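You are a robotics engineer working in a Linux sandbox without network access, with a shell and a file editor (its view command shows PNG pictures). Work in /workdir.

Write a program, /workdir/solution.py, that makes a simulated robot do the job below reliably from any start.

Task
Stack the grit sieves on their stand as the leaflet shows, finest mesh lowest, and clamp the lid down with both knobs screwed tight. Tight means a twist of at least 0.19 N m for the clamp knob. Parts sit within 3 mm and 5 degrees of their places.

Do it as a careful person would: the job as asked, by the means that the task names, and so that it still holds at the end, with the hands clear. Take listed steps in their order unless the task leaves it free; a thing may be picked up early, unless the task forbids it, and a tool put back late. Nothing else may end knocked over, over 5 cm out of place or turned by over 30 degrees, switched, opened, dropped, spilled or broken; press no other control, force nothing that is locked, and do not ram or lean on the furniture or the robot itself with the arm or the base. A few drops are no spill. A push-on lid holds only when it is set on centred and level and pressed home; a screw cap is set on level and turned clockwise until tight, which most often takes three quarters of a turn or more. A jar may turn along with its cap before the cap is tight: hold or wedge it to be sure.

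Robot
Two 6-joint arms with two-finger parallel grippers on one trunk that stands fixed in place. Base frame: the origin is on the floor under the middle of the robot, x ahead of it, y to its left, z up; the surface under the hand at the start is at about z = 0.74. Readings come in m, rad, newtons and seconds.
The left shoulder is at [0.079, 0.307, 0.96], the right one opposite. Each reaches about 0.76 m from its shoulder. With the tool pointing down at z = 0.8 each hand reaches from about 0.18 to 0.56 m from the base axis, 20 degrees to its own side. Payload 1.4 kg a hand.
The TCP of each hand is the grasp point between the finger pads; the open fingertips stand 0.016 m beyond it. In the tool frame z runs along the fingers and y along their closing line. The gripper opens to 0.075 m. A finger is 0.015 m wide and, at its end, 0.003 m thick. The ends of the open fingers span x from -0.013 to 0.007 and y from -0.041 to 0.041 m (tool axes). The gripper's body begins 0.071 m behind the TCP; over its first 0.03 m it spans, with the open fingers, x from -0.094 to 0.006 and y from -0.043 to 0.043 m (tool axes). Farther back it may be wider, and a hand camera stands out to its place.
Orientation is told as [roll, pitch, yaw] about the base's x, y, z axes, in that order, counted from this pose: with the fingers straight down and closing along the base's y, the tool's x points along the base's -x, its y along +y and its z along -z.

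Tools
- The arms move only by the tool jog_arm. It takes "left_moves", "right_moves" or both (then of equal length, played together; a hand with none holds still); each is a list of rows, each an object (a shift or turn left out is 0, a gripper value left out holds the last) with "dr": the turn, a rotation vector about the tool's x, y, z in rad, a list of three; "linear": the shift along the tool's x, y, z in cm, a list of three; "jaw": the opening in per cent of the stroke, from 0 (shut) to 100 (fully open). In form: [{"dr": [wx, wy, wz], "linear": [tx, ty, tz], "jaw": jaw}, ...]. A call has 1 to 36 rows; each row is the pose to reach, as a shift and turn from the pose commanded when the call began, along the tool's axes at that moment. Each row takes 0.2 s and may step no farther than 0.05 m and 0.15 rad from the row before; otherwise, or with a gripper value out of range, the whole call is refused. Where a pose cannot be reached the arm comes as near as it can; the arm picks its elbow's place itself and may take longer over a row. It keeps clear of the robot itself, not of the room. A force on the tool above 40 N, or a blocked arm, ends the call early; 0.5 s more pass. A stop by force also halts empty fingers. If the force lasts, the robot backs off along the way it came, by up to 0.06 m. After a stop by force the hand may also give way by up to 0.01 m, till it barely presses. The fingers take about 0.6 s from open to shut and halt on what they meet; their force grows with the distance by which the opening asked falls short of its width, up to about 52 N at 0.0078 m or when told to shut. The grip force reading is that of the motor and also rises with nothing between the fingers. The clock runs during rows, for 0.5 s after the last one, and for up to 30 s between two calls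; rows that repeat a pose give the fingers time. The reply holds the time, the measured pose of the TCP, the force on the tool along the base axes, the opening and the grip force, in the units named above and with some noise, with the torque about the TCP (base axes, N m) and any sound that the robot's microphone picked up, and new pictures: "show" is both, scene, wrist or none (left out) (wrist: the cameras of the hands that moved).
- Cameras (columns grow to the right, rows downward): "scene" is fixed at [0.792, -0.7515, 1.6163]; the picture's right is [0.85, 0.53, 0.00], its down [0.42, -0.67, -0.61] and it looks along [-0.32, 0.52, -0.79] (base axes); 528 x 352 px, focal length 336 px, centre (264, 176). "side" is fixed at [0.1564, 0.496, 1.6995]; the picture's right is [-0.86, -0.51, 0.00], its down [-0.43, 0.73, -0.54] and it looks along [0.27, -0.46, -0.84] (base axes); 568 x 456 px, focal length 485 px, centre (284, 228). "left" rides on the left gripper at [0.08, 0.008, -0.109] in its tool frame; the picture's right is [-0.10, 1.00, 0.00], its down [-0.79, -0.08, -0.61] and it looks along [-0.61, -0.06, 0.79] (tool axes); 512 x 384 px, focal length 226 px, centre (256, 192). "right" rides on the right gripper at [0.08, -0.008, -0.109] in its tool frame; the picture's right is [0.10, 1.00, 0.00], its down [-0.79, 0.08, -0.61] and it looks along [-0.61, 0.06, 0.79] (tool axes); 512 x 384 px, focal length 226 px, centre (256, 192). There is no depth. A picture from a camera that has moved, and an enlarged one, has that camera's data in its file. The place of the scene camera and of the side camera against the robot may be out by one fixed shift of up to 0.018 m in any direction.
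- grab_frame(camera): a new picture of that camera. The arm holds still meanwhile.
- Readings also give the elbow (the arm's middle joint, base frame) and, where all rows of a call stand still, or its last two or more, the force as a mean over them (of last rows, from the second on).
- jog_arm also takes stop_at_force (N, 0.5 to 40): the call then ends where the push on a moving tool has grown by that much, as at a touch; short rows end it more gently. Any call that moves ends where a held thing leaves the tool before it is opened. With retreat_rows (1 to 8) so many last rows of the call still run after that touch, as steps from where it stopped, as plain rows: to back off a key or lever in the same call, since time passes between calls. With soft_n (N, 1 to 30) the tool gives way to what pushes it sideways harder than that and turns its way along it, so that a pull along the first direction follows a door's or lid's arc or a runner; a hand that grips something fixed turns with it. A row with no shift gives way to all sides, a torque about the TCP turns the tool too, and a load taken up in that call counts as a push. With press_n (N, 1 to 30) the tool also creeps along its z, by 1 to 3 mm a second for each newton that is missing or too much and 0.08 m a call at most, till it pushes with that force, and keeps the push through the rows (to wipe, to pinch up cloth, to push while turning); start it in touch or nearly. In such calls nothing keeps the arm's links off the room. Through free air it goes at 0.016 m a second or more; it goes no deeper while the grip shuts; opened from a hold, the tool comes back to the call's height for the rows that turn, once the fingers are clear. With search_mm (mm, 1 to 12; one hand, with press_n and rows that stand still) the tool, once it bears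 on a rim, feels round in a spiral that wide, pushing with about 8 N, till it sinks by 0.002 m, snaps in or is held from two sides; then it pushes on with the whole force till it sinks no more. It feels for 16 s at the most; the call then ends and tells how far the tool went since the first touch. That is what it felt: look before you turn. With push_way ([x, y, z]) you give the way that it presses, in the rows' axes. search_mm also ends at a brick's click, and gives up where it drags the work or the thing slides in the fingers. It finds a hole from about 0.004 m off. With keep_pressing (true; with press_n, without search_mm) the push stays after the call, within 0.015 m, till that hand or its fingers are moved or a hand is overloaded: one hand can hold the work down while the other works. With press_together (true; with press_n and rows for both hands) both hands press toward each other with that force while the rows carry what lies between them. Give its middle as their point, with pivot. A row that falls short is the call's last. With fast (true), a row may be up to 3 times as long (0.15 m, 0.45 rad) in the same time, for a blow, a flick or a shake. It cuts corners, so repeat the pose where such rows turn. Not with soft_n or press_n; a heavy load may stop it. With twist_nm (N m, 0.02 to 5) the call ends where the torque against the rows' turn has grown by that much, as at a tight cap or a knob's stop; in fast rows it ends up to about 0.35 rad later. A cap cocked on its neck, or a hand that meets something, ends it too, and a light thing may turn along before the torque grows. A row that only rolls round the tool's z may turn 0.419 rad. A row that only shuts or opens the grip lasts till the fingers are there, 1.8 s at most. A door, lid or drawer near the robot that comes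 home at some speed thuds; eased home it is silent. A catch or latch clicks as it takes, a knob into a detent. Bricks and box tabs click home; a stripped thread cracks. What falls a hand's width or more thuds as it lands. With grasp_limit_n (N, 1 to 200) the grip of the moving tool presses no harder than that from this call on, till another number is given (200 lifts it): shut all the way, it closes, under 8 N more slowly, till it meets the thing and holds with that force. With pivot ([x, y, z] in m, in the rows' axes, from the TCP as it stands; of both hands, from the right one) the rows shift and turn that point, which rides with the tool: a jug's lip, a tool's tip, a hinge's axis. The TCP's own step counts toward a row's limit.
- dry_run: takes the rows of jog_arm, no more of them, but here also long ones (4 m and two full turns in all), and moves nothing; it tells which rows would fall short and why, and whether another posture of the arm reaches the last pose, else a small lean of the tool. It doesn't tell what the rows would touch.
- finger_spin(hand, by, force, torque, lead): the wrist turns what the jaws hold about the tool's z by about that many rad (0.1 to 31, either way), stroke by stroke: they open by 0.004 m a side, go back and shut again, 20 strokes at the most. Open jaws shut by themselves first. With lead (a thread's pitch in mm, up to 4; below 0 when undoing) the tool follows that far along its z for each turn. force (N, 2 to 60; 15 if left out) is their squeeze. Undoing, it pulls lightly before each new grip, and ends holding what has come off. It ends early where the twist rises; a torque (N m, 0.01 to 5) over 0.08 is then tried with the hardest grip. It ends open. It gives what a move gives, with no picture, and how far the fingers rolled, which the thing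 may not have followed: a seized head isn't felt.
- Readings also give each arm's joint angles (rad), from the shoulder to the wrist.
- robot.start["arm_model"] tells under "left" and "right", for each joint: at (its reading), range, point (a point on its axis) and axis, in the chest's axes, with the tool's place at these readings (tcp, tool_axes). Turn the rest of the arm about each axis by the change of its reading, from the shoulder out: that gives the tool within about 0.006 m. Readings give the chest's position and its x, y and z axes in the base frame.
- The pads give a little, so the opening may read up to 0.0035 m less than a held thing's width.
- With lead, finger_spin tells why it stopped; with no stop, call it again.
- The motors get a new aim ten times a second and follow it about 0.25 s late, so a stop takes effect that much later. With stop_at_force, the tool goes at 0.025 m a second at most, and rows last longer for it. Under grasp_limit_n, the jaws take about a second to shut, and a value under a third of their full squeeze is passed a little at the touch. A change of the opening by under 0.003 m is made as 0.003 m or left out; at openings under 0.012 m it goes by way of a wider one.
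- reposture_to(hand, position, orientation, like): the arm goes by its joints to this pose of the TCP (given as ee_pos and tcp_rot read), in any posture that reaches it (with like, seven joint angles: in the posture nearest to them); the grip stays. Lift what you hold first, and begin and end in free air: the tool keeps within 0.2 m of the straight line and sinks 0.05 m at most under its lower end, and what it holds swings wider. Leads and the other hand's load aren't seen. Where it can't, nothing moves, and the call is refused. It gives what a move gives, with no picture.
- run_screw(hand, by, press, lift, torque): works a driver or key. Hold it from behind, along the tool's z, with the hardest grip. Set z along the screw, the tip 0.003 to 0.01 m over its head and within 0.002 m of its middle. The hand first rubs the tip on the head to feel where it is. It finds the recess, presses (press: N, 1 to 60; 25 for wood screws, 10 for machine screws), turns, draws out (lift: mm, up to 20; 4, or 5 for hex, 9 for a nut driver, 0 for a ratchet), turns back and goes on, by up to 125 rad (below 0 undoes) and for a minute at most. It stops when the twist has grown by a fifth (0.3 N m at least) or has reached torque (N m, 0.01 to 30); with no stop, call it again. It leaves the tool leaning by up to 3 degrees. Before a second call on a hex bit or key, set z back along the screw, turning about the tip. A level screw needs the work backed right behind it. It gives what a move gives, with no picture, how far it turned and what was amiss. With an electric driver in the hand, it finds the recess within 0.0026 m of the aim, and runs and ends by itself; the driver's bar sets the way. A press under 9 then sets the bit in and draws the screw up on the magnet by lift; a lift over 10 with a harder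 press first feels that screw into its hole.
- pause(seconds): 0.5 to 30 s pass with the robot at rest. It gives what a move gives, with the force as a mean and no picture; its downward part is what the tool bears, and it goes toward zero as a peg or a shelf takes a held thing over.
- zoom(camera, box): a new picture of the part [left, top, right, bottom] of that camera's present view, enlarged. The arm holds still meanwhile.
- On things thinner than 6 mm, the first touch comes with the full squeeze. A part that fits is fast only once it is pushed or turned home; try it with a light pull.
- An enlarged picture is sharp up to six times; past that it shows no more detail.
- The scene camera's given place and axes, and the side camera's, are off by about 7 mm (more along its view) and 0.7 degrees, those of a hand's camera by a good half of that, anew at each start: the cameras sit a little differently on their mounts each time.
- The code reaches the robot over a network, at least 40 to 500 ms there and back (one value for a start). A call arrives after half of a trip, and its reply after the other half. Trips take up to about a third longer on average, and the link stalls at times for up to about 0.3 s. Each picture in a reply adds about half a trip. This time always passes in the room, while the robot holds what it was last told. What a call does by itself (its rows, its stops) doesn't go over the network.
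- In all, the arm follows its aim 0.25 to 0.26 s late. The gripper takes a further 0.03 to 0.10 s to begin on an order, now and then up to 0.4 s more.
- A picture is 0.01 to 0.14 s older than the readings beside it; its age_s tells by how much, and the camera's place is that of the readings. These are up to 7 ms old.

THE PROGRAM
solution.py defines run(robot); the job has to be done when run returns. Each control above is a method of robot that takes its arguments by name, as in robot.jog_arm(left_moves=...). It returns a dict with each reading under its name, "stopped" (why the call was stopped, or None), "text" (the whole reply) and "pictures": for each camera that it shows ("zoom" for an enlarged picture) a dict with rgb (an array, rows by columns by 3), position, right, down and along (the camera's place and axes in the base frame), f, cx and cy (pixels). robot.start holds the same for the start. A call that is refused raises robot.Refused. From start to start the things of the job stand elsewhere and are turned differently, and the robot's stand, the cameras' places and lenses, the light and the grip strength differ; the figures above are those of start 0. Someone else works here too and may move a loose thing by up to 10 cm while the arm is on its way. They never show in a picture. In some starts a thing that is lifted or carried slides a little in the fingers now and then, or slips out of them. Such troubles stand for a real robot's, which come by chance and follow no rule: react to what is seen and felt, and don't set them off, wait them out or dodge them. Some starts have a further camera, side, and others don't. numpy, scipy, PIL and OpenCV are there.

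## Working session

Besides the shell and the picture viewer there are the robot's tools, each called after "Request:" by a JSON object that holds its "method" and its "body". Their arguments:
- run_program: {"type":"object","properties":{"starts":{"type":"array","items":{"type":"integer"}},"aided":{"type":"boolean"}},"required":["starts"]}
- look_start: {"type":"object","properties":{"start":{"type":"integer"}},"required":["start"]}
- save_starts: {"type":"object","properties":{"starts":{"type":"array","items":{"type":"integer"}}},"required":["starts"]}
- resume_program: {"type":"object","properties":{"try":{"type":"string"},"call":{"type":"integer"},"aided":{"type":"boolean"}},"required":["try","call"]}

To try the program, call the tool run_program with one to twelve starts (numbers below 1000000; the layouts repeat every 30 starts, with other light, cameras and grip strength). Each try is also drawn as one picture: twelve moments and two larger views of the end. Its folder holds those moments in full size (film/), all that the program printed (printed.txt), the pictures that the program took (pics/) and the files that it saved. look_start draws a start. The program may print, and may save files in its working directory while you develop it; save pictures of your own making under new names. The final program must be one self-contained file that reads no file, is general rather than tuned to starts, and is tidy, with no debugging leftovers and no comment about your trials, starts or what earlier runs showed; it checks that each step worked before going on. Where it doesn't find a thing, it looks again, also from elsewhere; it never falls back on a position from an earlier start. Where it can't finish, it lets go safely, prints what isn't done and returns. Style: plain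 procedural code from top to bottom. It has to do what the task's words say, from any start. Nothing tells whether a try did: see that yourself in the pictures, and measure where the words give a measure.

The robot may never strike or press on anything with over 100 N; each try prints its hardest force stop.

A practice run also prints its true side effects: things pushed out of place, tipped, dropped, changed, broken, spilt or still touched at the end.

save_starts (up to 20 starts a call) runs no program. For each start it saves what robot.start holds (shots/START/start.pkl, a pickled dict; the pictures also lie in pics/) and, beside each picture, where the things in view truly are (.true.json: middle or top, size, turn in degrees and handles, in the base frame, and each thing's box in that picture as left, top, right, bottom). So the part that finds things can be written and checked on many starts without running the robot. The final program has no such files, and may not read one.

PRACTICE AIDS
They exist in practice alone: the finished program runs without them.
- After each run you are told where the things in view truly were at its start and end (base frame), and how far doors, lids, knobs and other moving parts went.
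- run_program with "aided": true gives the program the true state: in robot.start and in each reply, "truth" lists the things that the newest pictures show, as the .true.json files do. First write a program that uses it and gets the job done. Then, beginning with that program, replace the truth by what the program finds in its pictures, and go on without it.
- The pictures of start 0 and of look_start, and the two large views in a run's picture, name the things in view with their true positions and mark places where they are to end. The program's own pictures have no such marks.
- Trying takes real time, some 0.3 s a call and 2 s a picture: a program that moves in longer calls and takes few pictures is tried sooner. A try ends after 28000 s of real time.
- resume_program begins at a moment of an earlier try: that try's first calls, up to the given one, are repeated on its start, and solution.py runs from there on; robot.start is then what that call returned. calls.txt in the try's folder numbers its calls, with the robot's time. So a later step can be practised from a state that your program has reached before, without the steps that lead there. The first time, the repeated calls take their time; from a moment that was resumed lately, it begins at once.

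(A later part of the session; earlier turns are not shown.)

```bash
cd /workdir/dev; cat src/80_handle.py
```

```text
# ---------------------------------------------------------------- taking and setting down

def outline_of(thing, T):
    return carry(T, hull_points(thing.name))


def check_hold(job, view):
    """Measure how the part sits in the fingers, where it may have slid or turned; returns whether it was seen."""
    arm = view.arm
    tool, T = tool_pose(arm), held_pose(arm)
    x, y, z = inv(arm.eye)[:3, :3].T
    lever = carry(inv(arm.hold @ arm.eye), shape_of(arm.part.name).middle) - carry(inv(arm.eye), PAD)
    slides = np.array([np.r_[0.004 * x, 0, 0, 0], np.r_[0.004 * z, 0, 0, 0], 0.1 * np.r_[np.cross(y, lever), y]])
    fit = sight(job, view, arm.part, T, 0.002, 0.002, 0.03)
    slid = sight(job, view, arm.part, T, 0.001, 0.001, 0.02, slides=slides)
    if slid and (not fit or slid.score > fit.score + 0.06):
        fit = slid
    if fit:
        arm.hold = inv(facing(arm.part, fit.world, np.cross(tool[:3, 1], UP))) @ tool
    return fit is not None


def back_off(job, arm, rise):
    straight(job, arm, shifted(tool_pose(arm), UP * rise), dwell=1)


def take(job, thing, move):
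    """Pick the thing up as planned, coming along its axis; returns whether it is in the hand."""
    arm, grip, name = move.arm, grip_of(thing.name), thing.name
    planned, rise, hover = thing.T, rise_at(name, thing.T), shape_of(name).height - grip.tip + 0.01
    tool, axis, flat = move.tool, planned[:3, 2], on_table(planned)
    if not travel(job, arm, shifted(tool, axis * rise), grip.opening):
        return False
    if flat:
        before = [other.T for other in job.things]
        scan(job, look(job, arm))
        if any(np.linalg.norm((other.T - T)[:3, 3]) > 0.008 for other, T in zip(job.things, before)):
            return False
    for height in (hover, 0):
        view = look(job, arm, outline_of(thing, thing.T))
        fit = sight(job, view, thing, thing.T, 0.003, 0.003, 0.02 if flat else 0.04)
        if not fit or fit.score < 0.35:
            straight(job, arm, shifted(tool, axis * rise))
            thing.lost = True
            return False
        if flat:
            add_sighting(job, view, name, fit, thing)
            calibrate(job)
        else:
            move_spot(job, thing, fit.world)
        seen = camera_of(view) @ fit.T
        turn = logm(seen[:3, :3] @ planned[:3, :3].T) * (UP if flat else 1)
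        tool = nudged(move.tool, np.r_[(seen - planned)[:3, 3], turn], planned[:3, 3])
        if height:
            straight(job, arm, shifted(tool, axis * height))
    blocked_way = straight(job, arm, shifted(tool, axis * hover), dwell=0) or straight(job, arm, tool, stop_at_force=12)
    if not blocked_way:
        set_jaw(job, arm, 0)
    trace('width', 1000 * arm.width)  #dev
    if not blocked_way and 0.4 * grip.width < arm.width < grip.width + 0.004:
        arm.part, arm.hold = thing, move.hold
    else:
        set_jaw(job, arm, grip.opening)
    straight(job, arm, shifted(tool, axis * rise))
    if arm.part:
        check_hold(job, look(job, arm, outline_of(thing, held_pose(arm))))
    return arm.part is not None


def step_aside(job, arm):
    """The shortest shift of the hand from which the held bar leaves both studs in sight, or None."""
    tool = tool_pose(arm)
    view = Record(f=arm.lens.f, centre=arm.lens.centre, eye=arm.eye, free=np.ones(arm.lens.size[::-1].astype(int), np.float32))
    hide_gripper(view, arm.width)
    tips = carry(job.stand.T, np.vstack([circle(0.007, z, 8) + [x, 0, 0] for x in (-POST, POST) for z in (0.235, STUD_TOP)]))
    shifts = [side * tool[:3, 1] + back * np.cross(UP, tool[:3, 1]) + up * UP
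              for side in np.arange(-0.08, 0.081, 0.01) for back in np.arange(-0.02, 0.061, 0.01) for up in (0, 0.02, 0.04)]
    for shift in sorted(shifts, key=np.linalg.norm):
        seen = in_sight(view, carry(inv(shifted(tool, shift) @ arm.eye), tips), [(SHAPES['bar'], inv(arm.hold @ arm.eye))])
        if seen.all() and joint_room(motor_angles(arm, shifted(tool, 1.25 * shift))) > 0.02:
            return shift
    return None


def see_stand(job, arm, *doubt):
    """The stand's pose as the hand sees it from where it is, or None."""
    view = look(job, arm, carry(job.stand.T, np.array([(x, 0, z) for x in (-0.09, 0.09) for z in (0, STUD_TOP)])))
    fit = sight(job, view, job.stand, job.stand.T, *doubt)
    return fit and fit.world


def see_studs(job, arm):
    """The stand's pose, seen from a little aside because the held bar hides the studs; or None."""
    tool, shift = tool_pose(arm), step_aside(job, arm)
    trace('aside', shift)  #dev
    if shift is not None:
        if not go(job, arm, shifted(tool, 1.25 * shift)) or straight(job, arm, shifted(tool, shift), step=0.004):
            return None
    stand = see_stand(job, arm, 0.003, 0.003, 0.01)
    if stand is not None and shift is not None:
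        straight(job, arm, shifted(tool, (stand - job.stand.T)[:3] @ [0, 0, SHOULDER, 1]), step=0.006)
    return stand


def see_host(job, view, host):
    """The pose of what the held part is to sit on, or None. A stud is too thin to show its distance; the map tells that."""
    if view.arm.part.name == 'knob':
        slides = np.c_[np.diag([0.0004, 0.002, 0.0004]) @ view.arm.eye[:3, :3], np.zeros((3, 3))]
        fit = sight(job, view, host, host.T, 0.0002, 0.0002, 0.001, slides=slides)
    else:
        fit = sight(job, view, host, host.T, 0.003, 0.003, 0.01)
    return fit and fit.world


def line_up(job, arm, aim, host, offset):
    """Bring the held part just above its seat by what the camera shows; returns the pose to lower it to, or None."""
    thing, seat, grip = arm.part, inv(host.T) @ aim, grip_of(arm.part.name)
    clear = grip.sink + 0.004
    seen = see_studs(job, arm) if thing.name == 'bar' else None
    for tries in range(6):
        if not arm.part:
            return None
        view = look(job, arm, np.vstack([outline_of(thing, held_pose(arm)), outline_of(thing, aim)]))
        if not check_hold(job, view):
            return None
        seen = seen if thing.name == 'bar' else see_host(job, view, host)
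        if seen is None:
            return None
        aim = upright(*((seen @ seat)[:3, 3] + offset), yaw_of(seen @ seat))
        miss = (held_pose(arm) - aim)[:3, 3] - UP * clear
        trace('miss', np.round(1000 * miss, 1), 'tilt', np.degrees(tilt_of(held_pose(arm))), 'yaw', np.degrees(yaw_of(inv(aim) @ held_pose(arm))))  #dev
        if abs(miss[2]) < 0.003 and np.hypot(*miss[:2]) < grip.slack + 0.00015 * tries and tilt_of(held_pose(arm)) < 0.02:
            break
        if settle(job, arm, shifted(aim, UP * clear) @ arm.hold):
            return None
    return aim


def lower(job, arm, aim):
    """Lower the held part straight down to the height of `aim`; returns whether it got there level.

    A leaning hand gives way forward as it presses, so a part that catches on an edge is drawn back once, to let it slip in.
    """
    stopped = straight(job, arm, shifted(tool_pose(arm), UP * (aim - held_pose(arm))[2, 3] - UP * 0.001), step=0.004, stop_at_force=12)
    if arm.part and not stopped and held_pose(arm)[2, 3] > aim[2, 3] + 0.0025:
        trace('rock', np.round(1000 * (held_pose(arm) - aim)[:3, 3], 1))  #dev
        tool = tool_pose(arm)
        back = np.cross(UP, tool[:3, 1])
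        follow(job, arm, [shifted(tool, 0.001 * (k * back - UP)) for k in (1, 2, 3, 4, 5, 6, 6, 4, 2, 1, 1, 1)])
    hidden = arm.part and 'insert' in arm.part.name and not on_table(aim)
    if not arm.part or not (hidden or check_hold(job, look(job, arm, outline_of(arm.part, aim)))):
        return False
    trace('down', np.round(1000 * (held_pose(arm) - aim)[:3, 3], 1), 'tilt', np.degrees(tilt_of(held_pose(arm))))  #dev
    return held_pose(arm)[2, 3] < aim[2, 3] + 0.003 and tilt_of(held_pose(arm)) < 0.04


def lean_of(job, arm, limit):
    """The level shift, no longer than `limit`, that takes the held part onto the stand's axis; zero if that isn't seen."""
    stand, T = see_stand(job, arm, 0.002, 0.001, 0.003), held_pose(arm)
    lean = np.zeros(3) if stand is None else (carry(stand, UP * (T[2, 3] - TABLE)) - T[:3, 3]) * [1, 1, 0]
    trace('lean', 1000 * lean)  #dev
    return lean * limit / max(np.linalg.norm(lean), limit)


def centre(job, arm):
    """Draw the top of the stack, by the part in the hand, onto the stand's axis: the play of its joints adds up.

    The lid first goes round the axis in a shrinking spiral, which takes the rings below it along.
    """
    level, is_lid = shifted(tool_pose(arm), UP * 0.0007), arm.part.name == 'lid'
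    if is_lid:
        goal, spiral = shifted(level, lean_of(job, arm, 0.005)), np.tile(circle(0.0035, 0, 12), (3, 1))
        follow(job, arm, [shifted(goal, step * min(size, 1)) for step, size in zip(spiral, np.linspace(1.5, 0, len(spiral)))])
    for _ in range(4 if is_lid else 1):
        lean = lean_of(job, arm, 0.002)
        if not arm.part or np.linalg.norm(lean) < 0.0008:
            break
        settle(job, arm, shifted(level, (tool_pose(arm) - level)[:3, 3] * [1, 1, 0] + lean))


def is_at(fit, aim):
    return (fit is not None and np.linalg.norm((fit.world - aim)[:2, 3]) < 0.006 and tilt_of(fit.world) < 0.055
            and fit.world[2, 3] < aim[2, 3] + 0.0035)


def check_seat(job, arm, thing, aim):
    """Look at a part that was let go, from higher up if in doubt, and note where it is; returns whether it is at `aim`.

    The ring of an insert blends into its mirror image in the frame, so its peg may vouch for it.
    """
    sunk, fit = 'insert' in thing.name and not on_table(aim), None
    for rise in (rise_at(thing.name, aim), 0.04):
        back_off(job, arm, rise)
        view = look(job, arm, outline_of(thing, aim))
        fit = max(filter(None, [fit, sight(job, view, thing, aim, 0.003, 0.003, 0.04)]),
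                  key=lambda fit: fit.score + 0.05 * is_at(fit, aim), default=None)
        sure = fit is not None and fit.score > 0.4
        if sure and is_at(fit, aim):
            break
        peg = sight(job, view, thing, aim, 0.003, 0.002, 0.01, SHAPES['peg']) if sunk and not sure else None
        if is_at(peg, aim) and peg.score > 0.38:
            return True
    if not fit:
        thing.lost = True
    elif not is_at(fit, aim):
        trace('NOT SEATED')  #dev
        move_spot(job, thing, fit.world)
    elif not sunk:
        add_sighting(job, fit.view, thing.name, fit, thing)
        calibrate(job)
    return is_at(fit, aim)


def put(job, arm, place, host=None, ahead=0.0, aside=0.0):
    """Set the held part down at the place, lined up with its host if it has one; returns whether it was let go there."""
    thing, grip, rise = arm.part, grip_of(arm.part.name), rise_at(arm.part.name, place)
    ease, tools = rate(job, arm, thing, place, arm.hold[None])
    if ease.max() == -np.inf or not travel(job, arm, shifted(tools[0, ease.argmax()], UP * rise)):
        return False
    aim = tools[0, ease.argmax()] @ inv(arm.hold)
    if host:
        y, z = tool_pose(arm)[:3, 1:3].T
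        aim = line_up(job, arm, aim, host, ahead * np.cross(y, UP) + aside * y - 0.0022 * z * [1, 1, 0] * (thing.name == 'knob'))
    else:
        check_hold(job, look(job, arm, outline_of(thing, held_pose(arm))))
        straight(job, arm, shifted(aim, UP * 0.012) @ arm.hold, stop_at_force=12)
    stages = (0.018, 0) if host and thing.name == 'bar' else (0,)
    if aim is None or not all(arm.part and lower(job, arm, shifted(aim, UP * stage)) for stage in stages):
        back_off(job, arm, place[2, 3] + rise - held_pose(arm)[2, 3])
        return False
    if host and thing.name in ('frame', 'collar', 'lid'):
        centre(job, arm)
        aim = upright(*held_pose(arm)[:2, 3], aim[2, 3])
    arm.part = None
    set_jaw(job, arm, grip.opening)
    move_spot(job, thing, upright(*aim[:2, 3], place[2, 3], yaw_of(aim)))
    thing.seated = check_seat(job, arm, thing, aim) and host is not None
    return True


def put_aside(job, arm):
    """Set the held part down at a free place nearby; returns whether the hand is empty."""
    thing = arm.part
    places = sorted(rests(job, thing), key=lambda T: (not on_table(T), np.linalg.norm((T - held_pose(arm))[:2, 3])))
    for T in [T for T in places if rate(job, arm, thing, T, arm.hold[None])[0].max() > 0][:5]:
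        if arm.part:
            put(job, arm, T)
    return arm.part is None


def drag(job, bar):
    """Turn the bar on the table with the fingertips; returns whether there was a way to."""
    way = best_drag(job, bar)
    if way.merit == -np.inf or not travel(job, way.arm, shifted(way.first, UP * 0.07), 0):
        return False
    if not straight(job, way.arm, way.first, stop_at_force=8):
        straight(job, way.arm, way.last, stop_at_force=8)
    back_off(job, way.arm, 0.07)
    bar.lost = True
    return search(job, bar, way.arm, bar.T)


def let_go(job, arm):
    """Empty the hand: at a free place if one can be reached, else by lowering the part until it touches."""
    if arm.part and not put_aside(job, arm):
        straight(job, arm, shifted(tool_pose(arm), UP * (TABLE - held_pose(arm)[2, 3])), stop_at_force=6)
        arm.part = None
        set_jaw(job, arm, min(arm.width + 0.016, STROKE))
        back_off(job, arm, 0.06)


def bring(job, thing, host, x, z):
    """Seat the thing on its host, at x along the stand and z above the table; returns whether it sits there."""
    arm, failed = job.arms[0], []
    for _ in range(14):
        checkpoint(job)  #dev
        goal = upright(*carry(host.T, np.array([x, 0, 0]))[:2], TABLE + z, yaw_of(host.T))
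        if thing.seated or thing.lost and not search(job, thing, arm, goal):
            break
        move = next_move(job, thing, goal, failed)
        if move is None:
            if thing.name == 'bar' and on_table(thing.T) and drag(job, thing):
                continue
            break
        arm = move.arm
        if not take(job, thing, move):
            failed += [move] * (not thing.lost)
            continue
        for ahead, aside in (0, 0), (1, 0), (-1, 0), (0, 1), (0, -1), (2, 0), (-2, 0):
            if arm.part:
                put(job, arm, move.place, host if move.place is goal else None,
                    ahead * (0.0025 if thing.name == 'bar' else 0.0014), aside * 0.0012)
        failed += [move] * (arm.part is not None)
        if arm.part and not put_aside(job, arm):
            break
    return thing.seated
```

```bash
cd /workdir/dev; cat src/20_shapes.py src/30_vision.py src/60_move.py
```

```text
# ---------------------------------------------------------------- the shapes of things

def turned(*profile, at=0.0):
    """A solid of revolution from its closed (radius, height) profile in mm, outer side going up."""
    return Record(at=np.array([at, 0.0, 0.0]), profile=np.array(profile, float) / 1000)


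def polyline(*points):
    return list(zip(np.array(points[:-1]) / 1000, np.array(points[1:]) / 1000))


def circle(radius, z, count=40):
    a = (np.arange(count) + 0.5) * 2 * np.pi / count
    return np.c_[radius * np.cos(a), radius * np.sin(a), np.full(count, z)]


def new_shape(height, radius, solids=(), lines=(), box=None, skin=None, middle=None):
    """`lines` are straight edges, `box` hides what is behind it, and at `skin` the colour is read."""
    return Record(height=height, radius=radius, solids=solids, lines=lines, box=box, skin=skin, round=not lines,
                  middle=UP * (0.8 * height if middle is None else middle))


def slab(x, y, top, corners=False):
    edges = [line for z in (0, top) for line in polyline((x, y, z), (-x, y, z), (-x, -y, z), (x, -y, z), (x, y, z))]
    edges += [polyline((u, v, 0), (u, v, top))[0] for u in (-x, x) for v in (-y, y) if corners]
    return {'lines': edges, 'box': np.array([[-x, -y, 0], [x, y, top]]) / 1000}


POST, SHOULDER, STUD_TOP, BASE, SPIGOT = 0.078, 0.221, 0.246, 0.016, 0.008
FOOT = (37.5, 0), (38.4, 1.2), (38.4, 8), (42, 8)
PEG = turned((0, 2), (7, 2), (7, 23), (6, 24), (0, 24))
SHAPES = {
    'pan': new_shape(0.034, 0.042, [turned((0, 0), (41, 0), (42, 1), (42, 34), (40.2, 34), (39.2, 33), (39.2, 4), (0, 4))],
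                     skin=circle(0.0391, 0.022)),
    'frame': new_shape(0.036, 0.042, [turned(*FOOT, (42, 36), (40.2, 36), (39.2, 35), (39.2, 8), (33, 8), (33, 7.5),
                                             (35.5, 7.5), (35.5, 0))], skin=circle(0.0391, 0.024)),
    'collar': new_shape(0.044, 0.042, [turned(*FOOT, (42, 44), (40.2, 44), (39.2, 43), (39.2, 8.2), (35.3, 8.2), (35.3, 0))],
                        skin=circle(0.0391, 0.03)),
    'insert': new_shape(0.024, 0.0385, [turned((38.5, 0), (38.5, 12.5), (35, 12.5), (35, 0)), PEG],
                        skin=np.vstack([circle(0.0386, 0.006), circle(0.0349, 0.007), circle(0.0071, 0.015, 16)]), middle=0.014),
    'peg': new_shape(0.024, 0.007, [PEG]),
    'lid': new_shape(0.03, 0.042, [turned((0, 0), *FOOT, (42, 10.5), (41, 11.5), (13, 11.5), (13, 29), (12, 30), (0, 30))],
                     skin=circle(0.007, 0.03), middle=0.015),
    'knob': new_shape(0.015, 0.013, [turned((8, 0), (8, 5), (12.8, 5), (12.8, 15), (4.2, 15), (4.2, 0))],
                      skin=circle(0.0085, 0.015)),
    'bar': new_shape(0.012, 0.095, [turned((4.75, z), (0, z), at=x) for x in (-POST, POST) for z in (0, 12)],
                     **slab(95, 11.85, 12, corners=True), skin=circle(0.006, 0.012) * [10, 1, 1]),
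    'stand': new_shape(STUD_TOP, 0.1, [turned((48, 16), (48, 23), (44.6, 23), (42.6, 21), (42.6, 16))]
                       + [turned((0, 16), (7.5, 16), (7.5, 221), (4, 221), (4, 244), (2.8, 246), (0, 246), at=x)
                          for x in (-POST, POST)], **slab(100, 60, 16), skin=circle(0.054, BASE), middle=0.05),
    'point': new_shape(0.0, 0.0),
    'leaflet': new_shape(0.265, 0.21, middle=0.03,
                         lines=polyline((0, 210, 265), (-96, 210, 0), (-96, -210, 0), (0, -210, 265)))}
OPEN_FINGERS = new_shape(0.016, 0.04, middle=0.0, lines=[
    line for s in (-1, 1) for line in polyline(
        (-28.3, 37.5 * s, -10), (-7.7, 37.5 * s, 16), (4.2, 37.5 * s, 16), (4.8, 40.1 * s, 16), (5.2, 44.7 * s, -11.9),
        (5.1, 55 * s, -36.4))])


# ---------------------------------------------------------------- fitting a shape to a picture

def blocked(shape, points, eye):
    """Which of the points the shape hides from the eye (all in the shape's frame)."""
    ray = eye - points
    ray /= np.linalg.norm(ray, axis=1)[:, None]
    hit = np.zeros(len(points), bool)
    with np.errstate(all='ignore'):
        for solid in shape.solids:
            p = points - solid.at
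            a, b, c = (ray[:, :2] ** 2).sum(1), (p[:, :2] * ray[:, :2]).sum(1), (p[:, :2] ** 2).sum(1)
            for (r0, z0), (r1, z1) in zip(solid.profile, np.roll(solid.profile, -1, 0)):
                if z0 == z1:
                    t = (z0 - p[:, 2]) / ray[:, 2]
                    r = np.sqrt(a * t * t + 2 * b * t + c)
                    hit |= (t > 4e-4) & (r > min(r0, r1)) & (r < max(r0, r1))
                elif r0 or r1:
                    k = (r1 - r0) / (z1 - z0)
                    m, n = r0 + k * (p[:, 2] - z0), k * ray[:, 2]
                    qa, qb, qc = a - n * n, b - m * n, c - m * m
                    root = np.sqrt(qb * qb - qa * qc)
                    for t in ((-qb - root) / qa, (-qb + root) / qa):
                        z = p[:, 2] + t * ray[:, 2]
                        hit |= (t > 4e-4) & (z > min(z0, z1)) & (z < max(z0, z1))
        if shape.box is not None:
            t = (shape.box[:, None] - points) / ray
            hit |= t.max(0).min(1) > np.maximum(t.min(0).max(1), 0) + 4e-4
    return hit


def outline(shape, eye, spacing):
    """Points and directions of the edges of a shape that are seen from the eye; short edges get extra points."""
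    points, ways, lines = [], [], list(shape.lines)
    for solid in shape.solids:
        e = eye - solid.at
        for (r, z), (r1, z1) in zip(solid.profile, np.roll(solid.profile, -1, 0)):
            if r > 0:
                ring = circle(r, z, max(24, int(2 * np.pi * r / spacing)))
                points.append(solid.at + ring)
                ways.append(np.cross(UP, ring) / r)
            if r == r1 and z1 > z and 0 < r < np.hypot(*e[:2]):
                for a in np.arctan2(e[1], e[0]) + np.array([-1, 1]) * np.arccos(r / np.hypot(*e[:2])):
                    foot = solid.at + [r * np.cos(a), r * np.sin(a), z]
                    lines.append((foot, foot + UP * (z1 - z)))
    for a, b in lines:
        length = np.linalg.norm(b - a)
        count = max(2, int(min(length, np.sqrt(0.03 * length)) / spacing))
        points.append(a + np.outer((np.arange(count) + 0.5) / count, b - a))
        ways.append(np.tile((b - a) / length, (count, 1)))
    points, ways = np.vstack(points), np.vstack(ways)
    seen = ~blocked(shape, points, eye)
    return points[seen], ways[seen]


def pixels(view, points):
    """Picture coordinates of points given in the camera's frame."""
    return points[..., :2] / np.maximum(points[..., 2:], 1e-3) * view.f + view.centre


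def sample(image, uv):
    uv = uv.astype(np.float32)
    return cv2.remap(image, uv[..., 0], uv[..., 1], cv2.INTER_LINEAR, borderMode=cv2.BORDER_CONSTANT)


def gradients(rgb):
    """Colour gradients against the local brightness."""
    smooth = cv2.GaussianBlur(rgb, (0, 0), 0.7)
    level = cv2.GaussianBlur(smooth, (0, 0), 8) + 25
    return [cv2.Scharr(smooth, cv2.CV_32F, i, 1 - i) / 32 / level for i in (1, 0)]


def edge_field(gx, gy, grain):
    """Thin edges as vectors of twice their angle, so that dark-to-light equals light-to-dark."""
    xx, yy, xy = (gx * gx).sum(2), (gy * gy).sum(2), (gx * gy).sum(2)
    size, angle = xx + yy, 0.5 * np.arctan2(2 * xy, xx - yy)
    grid = np.dstack(np.meshgrid(np.arange(gx.shape[1]), np.arange(gx.shape[0])))
    step = np.dstack([np.cos(angle), np.sin(angle)])
    crest = (size >= sample(size, grid + step)) & (size >= sample(size, grid - step))
    return (np.dstack([xx - yy, 2 * xy]) * (crest / (size + (5 * grain) ** 2))[..., None]).astype(np.float32)


def grain_of(gx, gy):
    return float(np.clip(np.sqrt(np.percentile((gx * gx + gy * gy).sum(2), 35)), 0.003, 0.02))


def make_view(picture, eye):
    """A picture made ready for fitting; `eye` is the camera's pose on the tool."""
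    rgb = np.asarray(picture['rgb'], np.float32)
    gx, gy = gradients(rgb)
    grain = grain_of(gx, gy)
    return Record(rgb=rgb, f=picture['f'], centre=np.array([picture['cx'], picture['cy']]) - 0.5, gx=gx, gy=gy, grain=grain,
                  eye=eye, field=edge_field(gx, gy, grain), free=np.pad(np.ones(np.array(rgb.shape[:2]) - 4, np.float32), 2))


def hide_gripper(view, opening):
    """Mark the gripper's own pixels as not free."""
    tip = [(x, y, 16) for x in (-8, 5) for y in (0, 2.6)]
    waist = [(x, y, -12) for x in (-30, 5.2) for y in (0, 7.2)]
    root = [(x, y, -58) for x in (-70, 5.2) for y in (0, 27)]
    rail = [(x, y, z) for x in (-94, 8) for y in (-46, 46) for z in (-55, -100)]
    pieces = [(np.array(piece) / 1000 + [0, opening / 2, 0]) * [1, s, 1] for piece in (tip + waist, waist + root) for s in (-1, 1)]
    pad = 0.0015 * np.vstack([np.eye(3), -np.eye(3)])
    for piece in pieces + [np.array(rail) / 1000]:
        uv = pixels(view, carry(inv(view.eye), (piece[:, None] + pad).reshape(-1, 3)))
        cv2.fillConvexPoly(view.free, cv2.convexHull(np.round(uv).astype(np.int32)), 0)


def in_sight(view, points, covers):
    """Which points of the camera's frame are in the picture and not behind the gripper or a (shape, pose) of `covers`."""
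    uv = pixels(view, points)
    before_gripper = (carry(view.eye, points)[:, 0] > 0.008) & (uv > 2).all(1) & (uv + 3 < view.free.shape[::-1]).all(1)
    keep = (points[:, 2] > 0.03) & (before_gripper | (sample(view.free, uv[None])[0] > 0.99))
    for shape, T in covers:
        keep &= ~blocked(shape, carry(inv(T), points), inv(T)[:3, 3])
    return keep


def seen_edges(view, shape, T, covers):
    """Visible edge points of a shape at T in the camera's frame, their picture normals, and their share of all."""
    eye = inv(T)[:3, 3]
    points, ways = outline(shape, eye, 4 * np.linalg.norm(eye - shape.middle) / view.f)
    points, ways = carry(T, points), ways @ T[:3, :3].T
    keep = in_sight(view, points, covers)
    along = pixels(view, points + 1e-4 * ways) - pixels(view, points)
    normals = along[:, ::-1] * [1, -1] / np.maximum(np.linalg.norm(along, axis=1), 1e-9)[:, None]
    return points[keep], normals[keep], keep.mean()


def slopes(view, points, normals, pivot):
    """How many pixels each edge moves across itself for a shift and for a turn about the pivot."""
    slope = np.c_[normals, -(normals * points[:, :2]).sum(1) / points[:, 2]] * view.f / points[:, 2:]
    return np.c_[slope, np.cross(points - pivot, slope)]


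def sweep(view, points, normals, steps, pivot, blur):
    """How well the edge points match the picture after each step of shift and turn."""
    pick = np.linspace(0, len(points) - 1, min(len(points), 200)).astype(int)
    nx, ny = normals[pick].T
    points = (points[pick] - pivot) @ expm(-steps[:, 3:]) + (pivot + steps[:, None, :3])
    found = sample(cv2.GaussianBlur(view.field * view.free[..., None], (0, 0), blur) * (2.5 * blur), pixels(view, points))
    return np.clip(found[..., 0] * (nx * nx - ny * ny) + found[..., 1] * 2 * nx * ny, -0.3, 0.9).mean(1)


def crests(view, uv, normals, reach):
    """Offsets and strengths of the picture's edges across each model edge."""
    steps = np.arange(-reach, reach + 0.1, 0.5)
    line = uv[:, None] + normals[:, None] * steps[None, :, None]
    along = normals[:, None, ::-1] * [1, -1]
    gx, gy = (sum(sample(g, line + k * along) for k in (-1.5, 0, 1.5)) / 3 for g in (view.gx, view.gy))
    nx, ny = normals[:, 0, None, None], normals[:, 1, None, None]
    across, aslant = np.linalg.norm(gx * nx + gy * ny, axis=2), np.linalg.norm(gx * ny - gy * nx, axis=2)
    a, b, c = across[:, :-2], across[:, 1:-1], across[:, 2:]
    around = (np.roll(across, 5, 1) + np.roll(across, -5, 1))[:, 1:-1] / 2
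    power = np.maximum(b - 1.5 * aslant[:, 1:-1] - 0.4 * np.minimum(around, b), 0)
    strength = ((b > a) & (b >= c)) * power ** 2 / (power ** 2 + (2.5 * view.grain) ** 2)
    offset = steps[1:-1] + 0.25 * np.clip((a - c) / np.minimum(a - 2 * b + c, -1e-9), -2, 2)
    best = np.argsort(-strength, axis=1)[:, :6]
    return np.take_along_axis(offset, best, 1), np.take_along_axis(strength, best, 1)


def refine(view, shape, T, guess, prior, covers):
    """Pull the shape's edges onto the picture's, from T; `prior` weighs the distance from `guess`."""
    for reach, widths, tries in ((9, (1.2, 0.9, 0.7), 60), (4, (0.8, 0.6, 0.5, 0.5), 1)):
        points, normals, share = seen_edges(view, shape, T, covers)
        if len(points) < 15:
            return None
        offset, strength = crests(view, pixels(view, points), normals, reach)
        pivot = carry(T, shape.middle)
        J = slopes(view, points, normals, pivot)
        bias = np.r_[pivot - carry(guess, shape.middle), logm(T[:3, :3] @ guess[:3, :3].T)]
        spread = np.linalg.cholesky(inv(J.T @ J / len(J) / 1.3 ** 2 + prior))
        steps = np.random.default_rng(1).normal(size=(tries, 6)) @ spread.T
        steps[0] = 0
        for i, width in enumerate(np.repeat(widths, 3)):
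            miss = offset[None] - (steps @ J.T)[..., None]
            vote = strength * np.exp(-0.5 * (miss / width) ** 2)
            score = vote.max(2).mean(1)
            merit = score - 0.004 * (((bias + steps) @ prior) * (bias + steps)).sum(1)
            if i in (3, 6):
                keep = np.argsort(-merit)[:8]
                steps, miss, vote = steps[keep], miss[keep], vote[keep]
            vote *= min(1.0, 60 / len(J)) / width ** 2 / (vote.sum(2, keepdims=True) + 0.15)
            info = (J.T[None] * vote.sum(2)[:, None]) @ J
            pull = (vote * miss).sum(2) @ J - (bias + steps) @ prior
            steps = steps + np.linalg.solve(info + prior, pull[..., None])[..., 0]
        best = np.argmax(merit)
        T = nudged(T, steps[best], pivot)
    return Record(T=T, score=score[best], merit=merit[best], info=info[best], share=share, f=view.f)


def locate(view, shape, guess, across, along, turn, covers=(), slides=np.zeros((0, 6))):
    """The best fit of a shape near its guessed pose in the camera's frame, or None.

    The guess is good to `across` and `along` the line of sight and to the angle `turn`. Three `slides`, each a shift
    and a turn about the shape's middle, tell in what further ways it may be off.
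    """
    points, normals, _ = seen_edges(view, shape, guess, covers)
    if len(points) < 15:
        return None
    middle = carry(guess, shape.middle)
    ray = middle / np.linalg.norm(middle)
    right = np.cross([0, 1, 0], ray) / np.hypot(ray[0], ray[2])
    ways = np.vstack([slides, block_diag([across * right, across * np.cross(ray, right), along * ray], turn * np.eye(3))])
    reach = np.percentile(abs(slopes(view, points, normals, middle) @ ways[:3].T), 90, axis=0) + 0.1
    spacing = max(2, np.cbrt(np.prod(5 * reach + 2) / 12000))
    grid = np.stack(np.meshgrid(*[np.arange(-int(2.5 / s), int(2.5 / s) + 1) * s for s in np.maximum(spacing / reach, 0.1)],
                                indexing='ij'), -1)
    steps = grid.reshape(-1, 3) @ ways[:3]
    match = sweep(view, points, normals, steps, middle, 0.7 * spacing).reshape(grid.shape[:3])
    tops = np.flatnonzero((match == ndimage.maximum_filter(match, 3)) & (match >= 0.6 * match.max()))
    fits = [refine(view, shape, nudged(guess, steps[i], middle), guess, inv(ways.T @ ways), covers)
            for i in tops[np.argsort(-match.ravel()[tops])[:3]]]
    return max(filter(None, fits), key=lambda fit: fit.merit, default=None)


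# ---------------------------------------------------------------- moving and looking

def jog(job, arm, angles, jaw=None, **options):
    """Send the arm through readings of its joints, as shifts from where it is; returns why it was stopped, if it was."""
    grip = {} if jaw is None else {'jaw': 100 * jaw / STROKE}
    base = arm.q
    for first in range(0, len(angles), 36):
        batch = np.array(angles[first:first + 36])
        rows = [{'dr': logm(step[:3, :3]).tolist(), 'linear': (100 * step[:3, 3]).tolist(), **grip}
                for step in inv(reading_pose(arm, base)) @ reading_pose(arm, batch)]
        try:
            reply = job.robot.jog_arm(**{arm.hand + '_moves': rows}, **options)
        except job.robot.Refused as refusal:
            trace('REFUSED', refusal)  #dev
            return str(refusal)
        base, reached = batch[-1], joints(arm.side, inv(mount(arm.side)) @ read_pose(reply, arm.hand))
        trace('jog', arm.hand[0], len(rows), jaw, options or '', 'err', np.round(1000 * (reading_pose(arm, reached) - reading_pose(arm, base))[:3, 3], 1), 'F', reply[arm.hand + '_force'], 'M', reply[arm.hand + '_torque'], 'w', 1000 * reply[arm.hand + '_grip_width'], (reply['stopped'] or '')[:110], level=2)  #dev
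        for q in [q for q in batch if not reply['stopped'] and abs(q[0] - base[0]) > 0.01] + [reached]:
            note_angles(arm, q)
        arm.width, arm.force, arm.torque = (reply[arm.hand + key] for key in ('_grip_width', '_force', '_torque'))
        arm.parked = False
        if arm.part and arm.width < 0.4 * grip_of(arm.part.name).width:
            trace('DROPPED', arm.part.name, tool_pose(arm)[:3, 3])  #dev
            print(f'The {arm.part.name} slipped out of the fingers.')
            move_spot(job, arm.part, upright(*held_pose(arm)[:2, 3]))
            arm.part.lost, arm.part = True, None
            return 'the part has left the fingers'
        if reply['stopped'] or abs(reached - base).max() > 0.06:
            return reply['stopped'] or 'the arm fell short'
    return None


def follow(job, arm, poses, jaw=None, **options):
    """Take the true tool through the poses, making up for the play of the first joint."""
    q = motor_angles(arm, np.array(poses))
    play, bearing = arm.play, arm.q[0]
    for row in q:
        if abs(row[0] - bearing) > 0.0004:
            play, bearing = -np.sign(row[0] - bearing) * PLAY, row[0]
        row[0] += arm.play - play
    return jog(job, arm, q, jaw, **options)


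def straight(job, arm, goal, step=0.01, dwell=2, **options):
    """Move the tool along a line and stay at its end for `dwell` rows."""
    start = tool_pose(arm)
    change = np.r_[goal[:3, 3] - start[:3, 3], logm(goal[:3, :3] @ start[:3, :3].T)]
    count = int(max(np.linalg.norm(change[:3]) / step, np.linalg.norm(change[3:]) / 0.08)) + 1
    shares = np.minimum(np.arange(1, count + dwell + 1) / count, 1)
    return follow(job, arm, [nudged(start, share * change, start[:3, 3]) for share in shares], **options)


def settle(job, arm, goal):
    """Move the tool to a pose close by, again if friction leaves it short; returns why it was stopped, if it was."""
    for _ in range(3):
        stopped = straight(job, arm, goal, step=0.006, dwell=3)
        if stopped or np.linalg.norm((tool_pose(arm) - goal)[:2, 3]) < 0.0004:
            break
    return stopped


def set_jaw(job, arm, opening):
    return jog(job, arm, [arm.q] * 4, opening)


def perch(arm, outward, radius, z, pitch, twist=0):
    """A tool pose from its bearing and heading in degrees toward the arm's own side."""
    return from_polar(arm, np.array([-arm.side * np.radians(outward), radius, z - 0.96, -arm.side * np.radians(twist), 0,
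                                     np.radians(pitch)]))


def travel(job, arm, goal, jaw=None):
    """Go to the pose by a free way, with the other arm out of the way; returns whether it got there."""
    for other in job.arms:
        if other is not arm and not park(job, other):
            return False
    return go(job, arm, goal, jaw)


def go(job, arm, goal, jaw=None):
    way = free_way(job, arm, goal) if joint_room(motor_angles(arm, goal)) > 0 else None
    return way is not None and not follow(job, arm, [*way, goal, goal], jaw)


def park(job, arm):
    if not arm.parked:
        arm.parked = go(job, arm, perch(arm, 45, 0.22, 1.04, 15))
    return arm.parked


def shoot(job, arm, box):
    """An enlarged picture from the hand's camera, the mean of up to three if they are grainy, with the state of the arm."""
    takes = []
    for _ in range(3):
        picture = dict(job.robot.zoom(camera=arm.hand, box=[int(edge) for edge in box])['pictures']['zoom'])
        takes.append(picture['rgb'])
        picture['rgb'] = np.mean(takes, 0).round().astype(np.uint8)
        if grain_of(*gradients(np.float32(picture['rgb']))) < 0.014:
            break
    note_angles(arm, joints(arm.side, inv(mount(arm.side)) @ picture_pose(picture) @ inv(arm.lens.T)))
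    return Record(picture=picture, arm=arm, q=arm.q, play=arm.play, opening=arm.width + 0.002 * (arm.part is not None))


def view_of(shot):
    view = Record(**vars(make_view(shot.picture, shot.arm.eye)), arm=shot.arm, q=shot.q, play=shot.play)
    hide_gripper(view, shot.opening)
    return view


def look(job, arm, points=None):
    """A view from the hand's camera: enlarged to take in the points, else whole."""
    corner, span = np.zeros(2), arm.lens.size
    if points is not None:
        uv = np.clip(pixels(arm.lens, carry(inv(tool_pose(arm) @ arm.eye), points)), 0, arm.lens.size)
        span = span * np.clip(((uv.max(0) - uv.min(0) + 28) / span).max(), 0.25, 1)
        corner = np.clip((uv.max(0) + uv.min(0) - span) / 2, 0, arm.lens.size - span)
    return view_of(shoot(job, arm, np.r_[corner, corner + span]))


def covers_for(job, view, but):
    """The shapes and poses, in the camera's frame, of the things near the hand that may hide others."""
    arm, camera = view.arm, camera_of(view)
    covers = [(shape_of(thing.name), inv(camera) @ thing.T) for thing in job.things
              if thing is not but and thing is not arm.part and thing.name != 'leaflet' and not thing.lost
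              and np.linalg.norm(thing.T[:2, 3] - camera[:2, 3]) < 0.3]
    return covers + ([(shape_of(arm.part.name), inv(camera) @ held_pose(arm))] if arm.part and arm.part is not but else [])


def sight(job, view, thing, T, across, along, turn, piece=None, **options):
    """The fit of a thing, or a piece of it, that should be near T, with its pose in the room as `world`; None if unseen."""
    camera, shape = camera_of(view), piece or shape_of(thing.name)
    fit = locate(view, shape, inv(camera) @ T, across, along, turn, covers_for(job, view, thing), **options)
    if fit:
        fit.world, fit.view = camera @ fit.T, view
    snap(view, thing, T, fit, covers_for(job, view, thing), (across, along, turn), options)  #dev
    return fit if fit and fit.score > 0.25 else None
```

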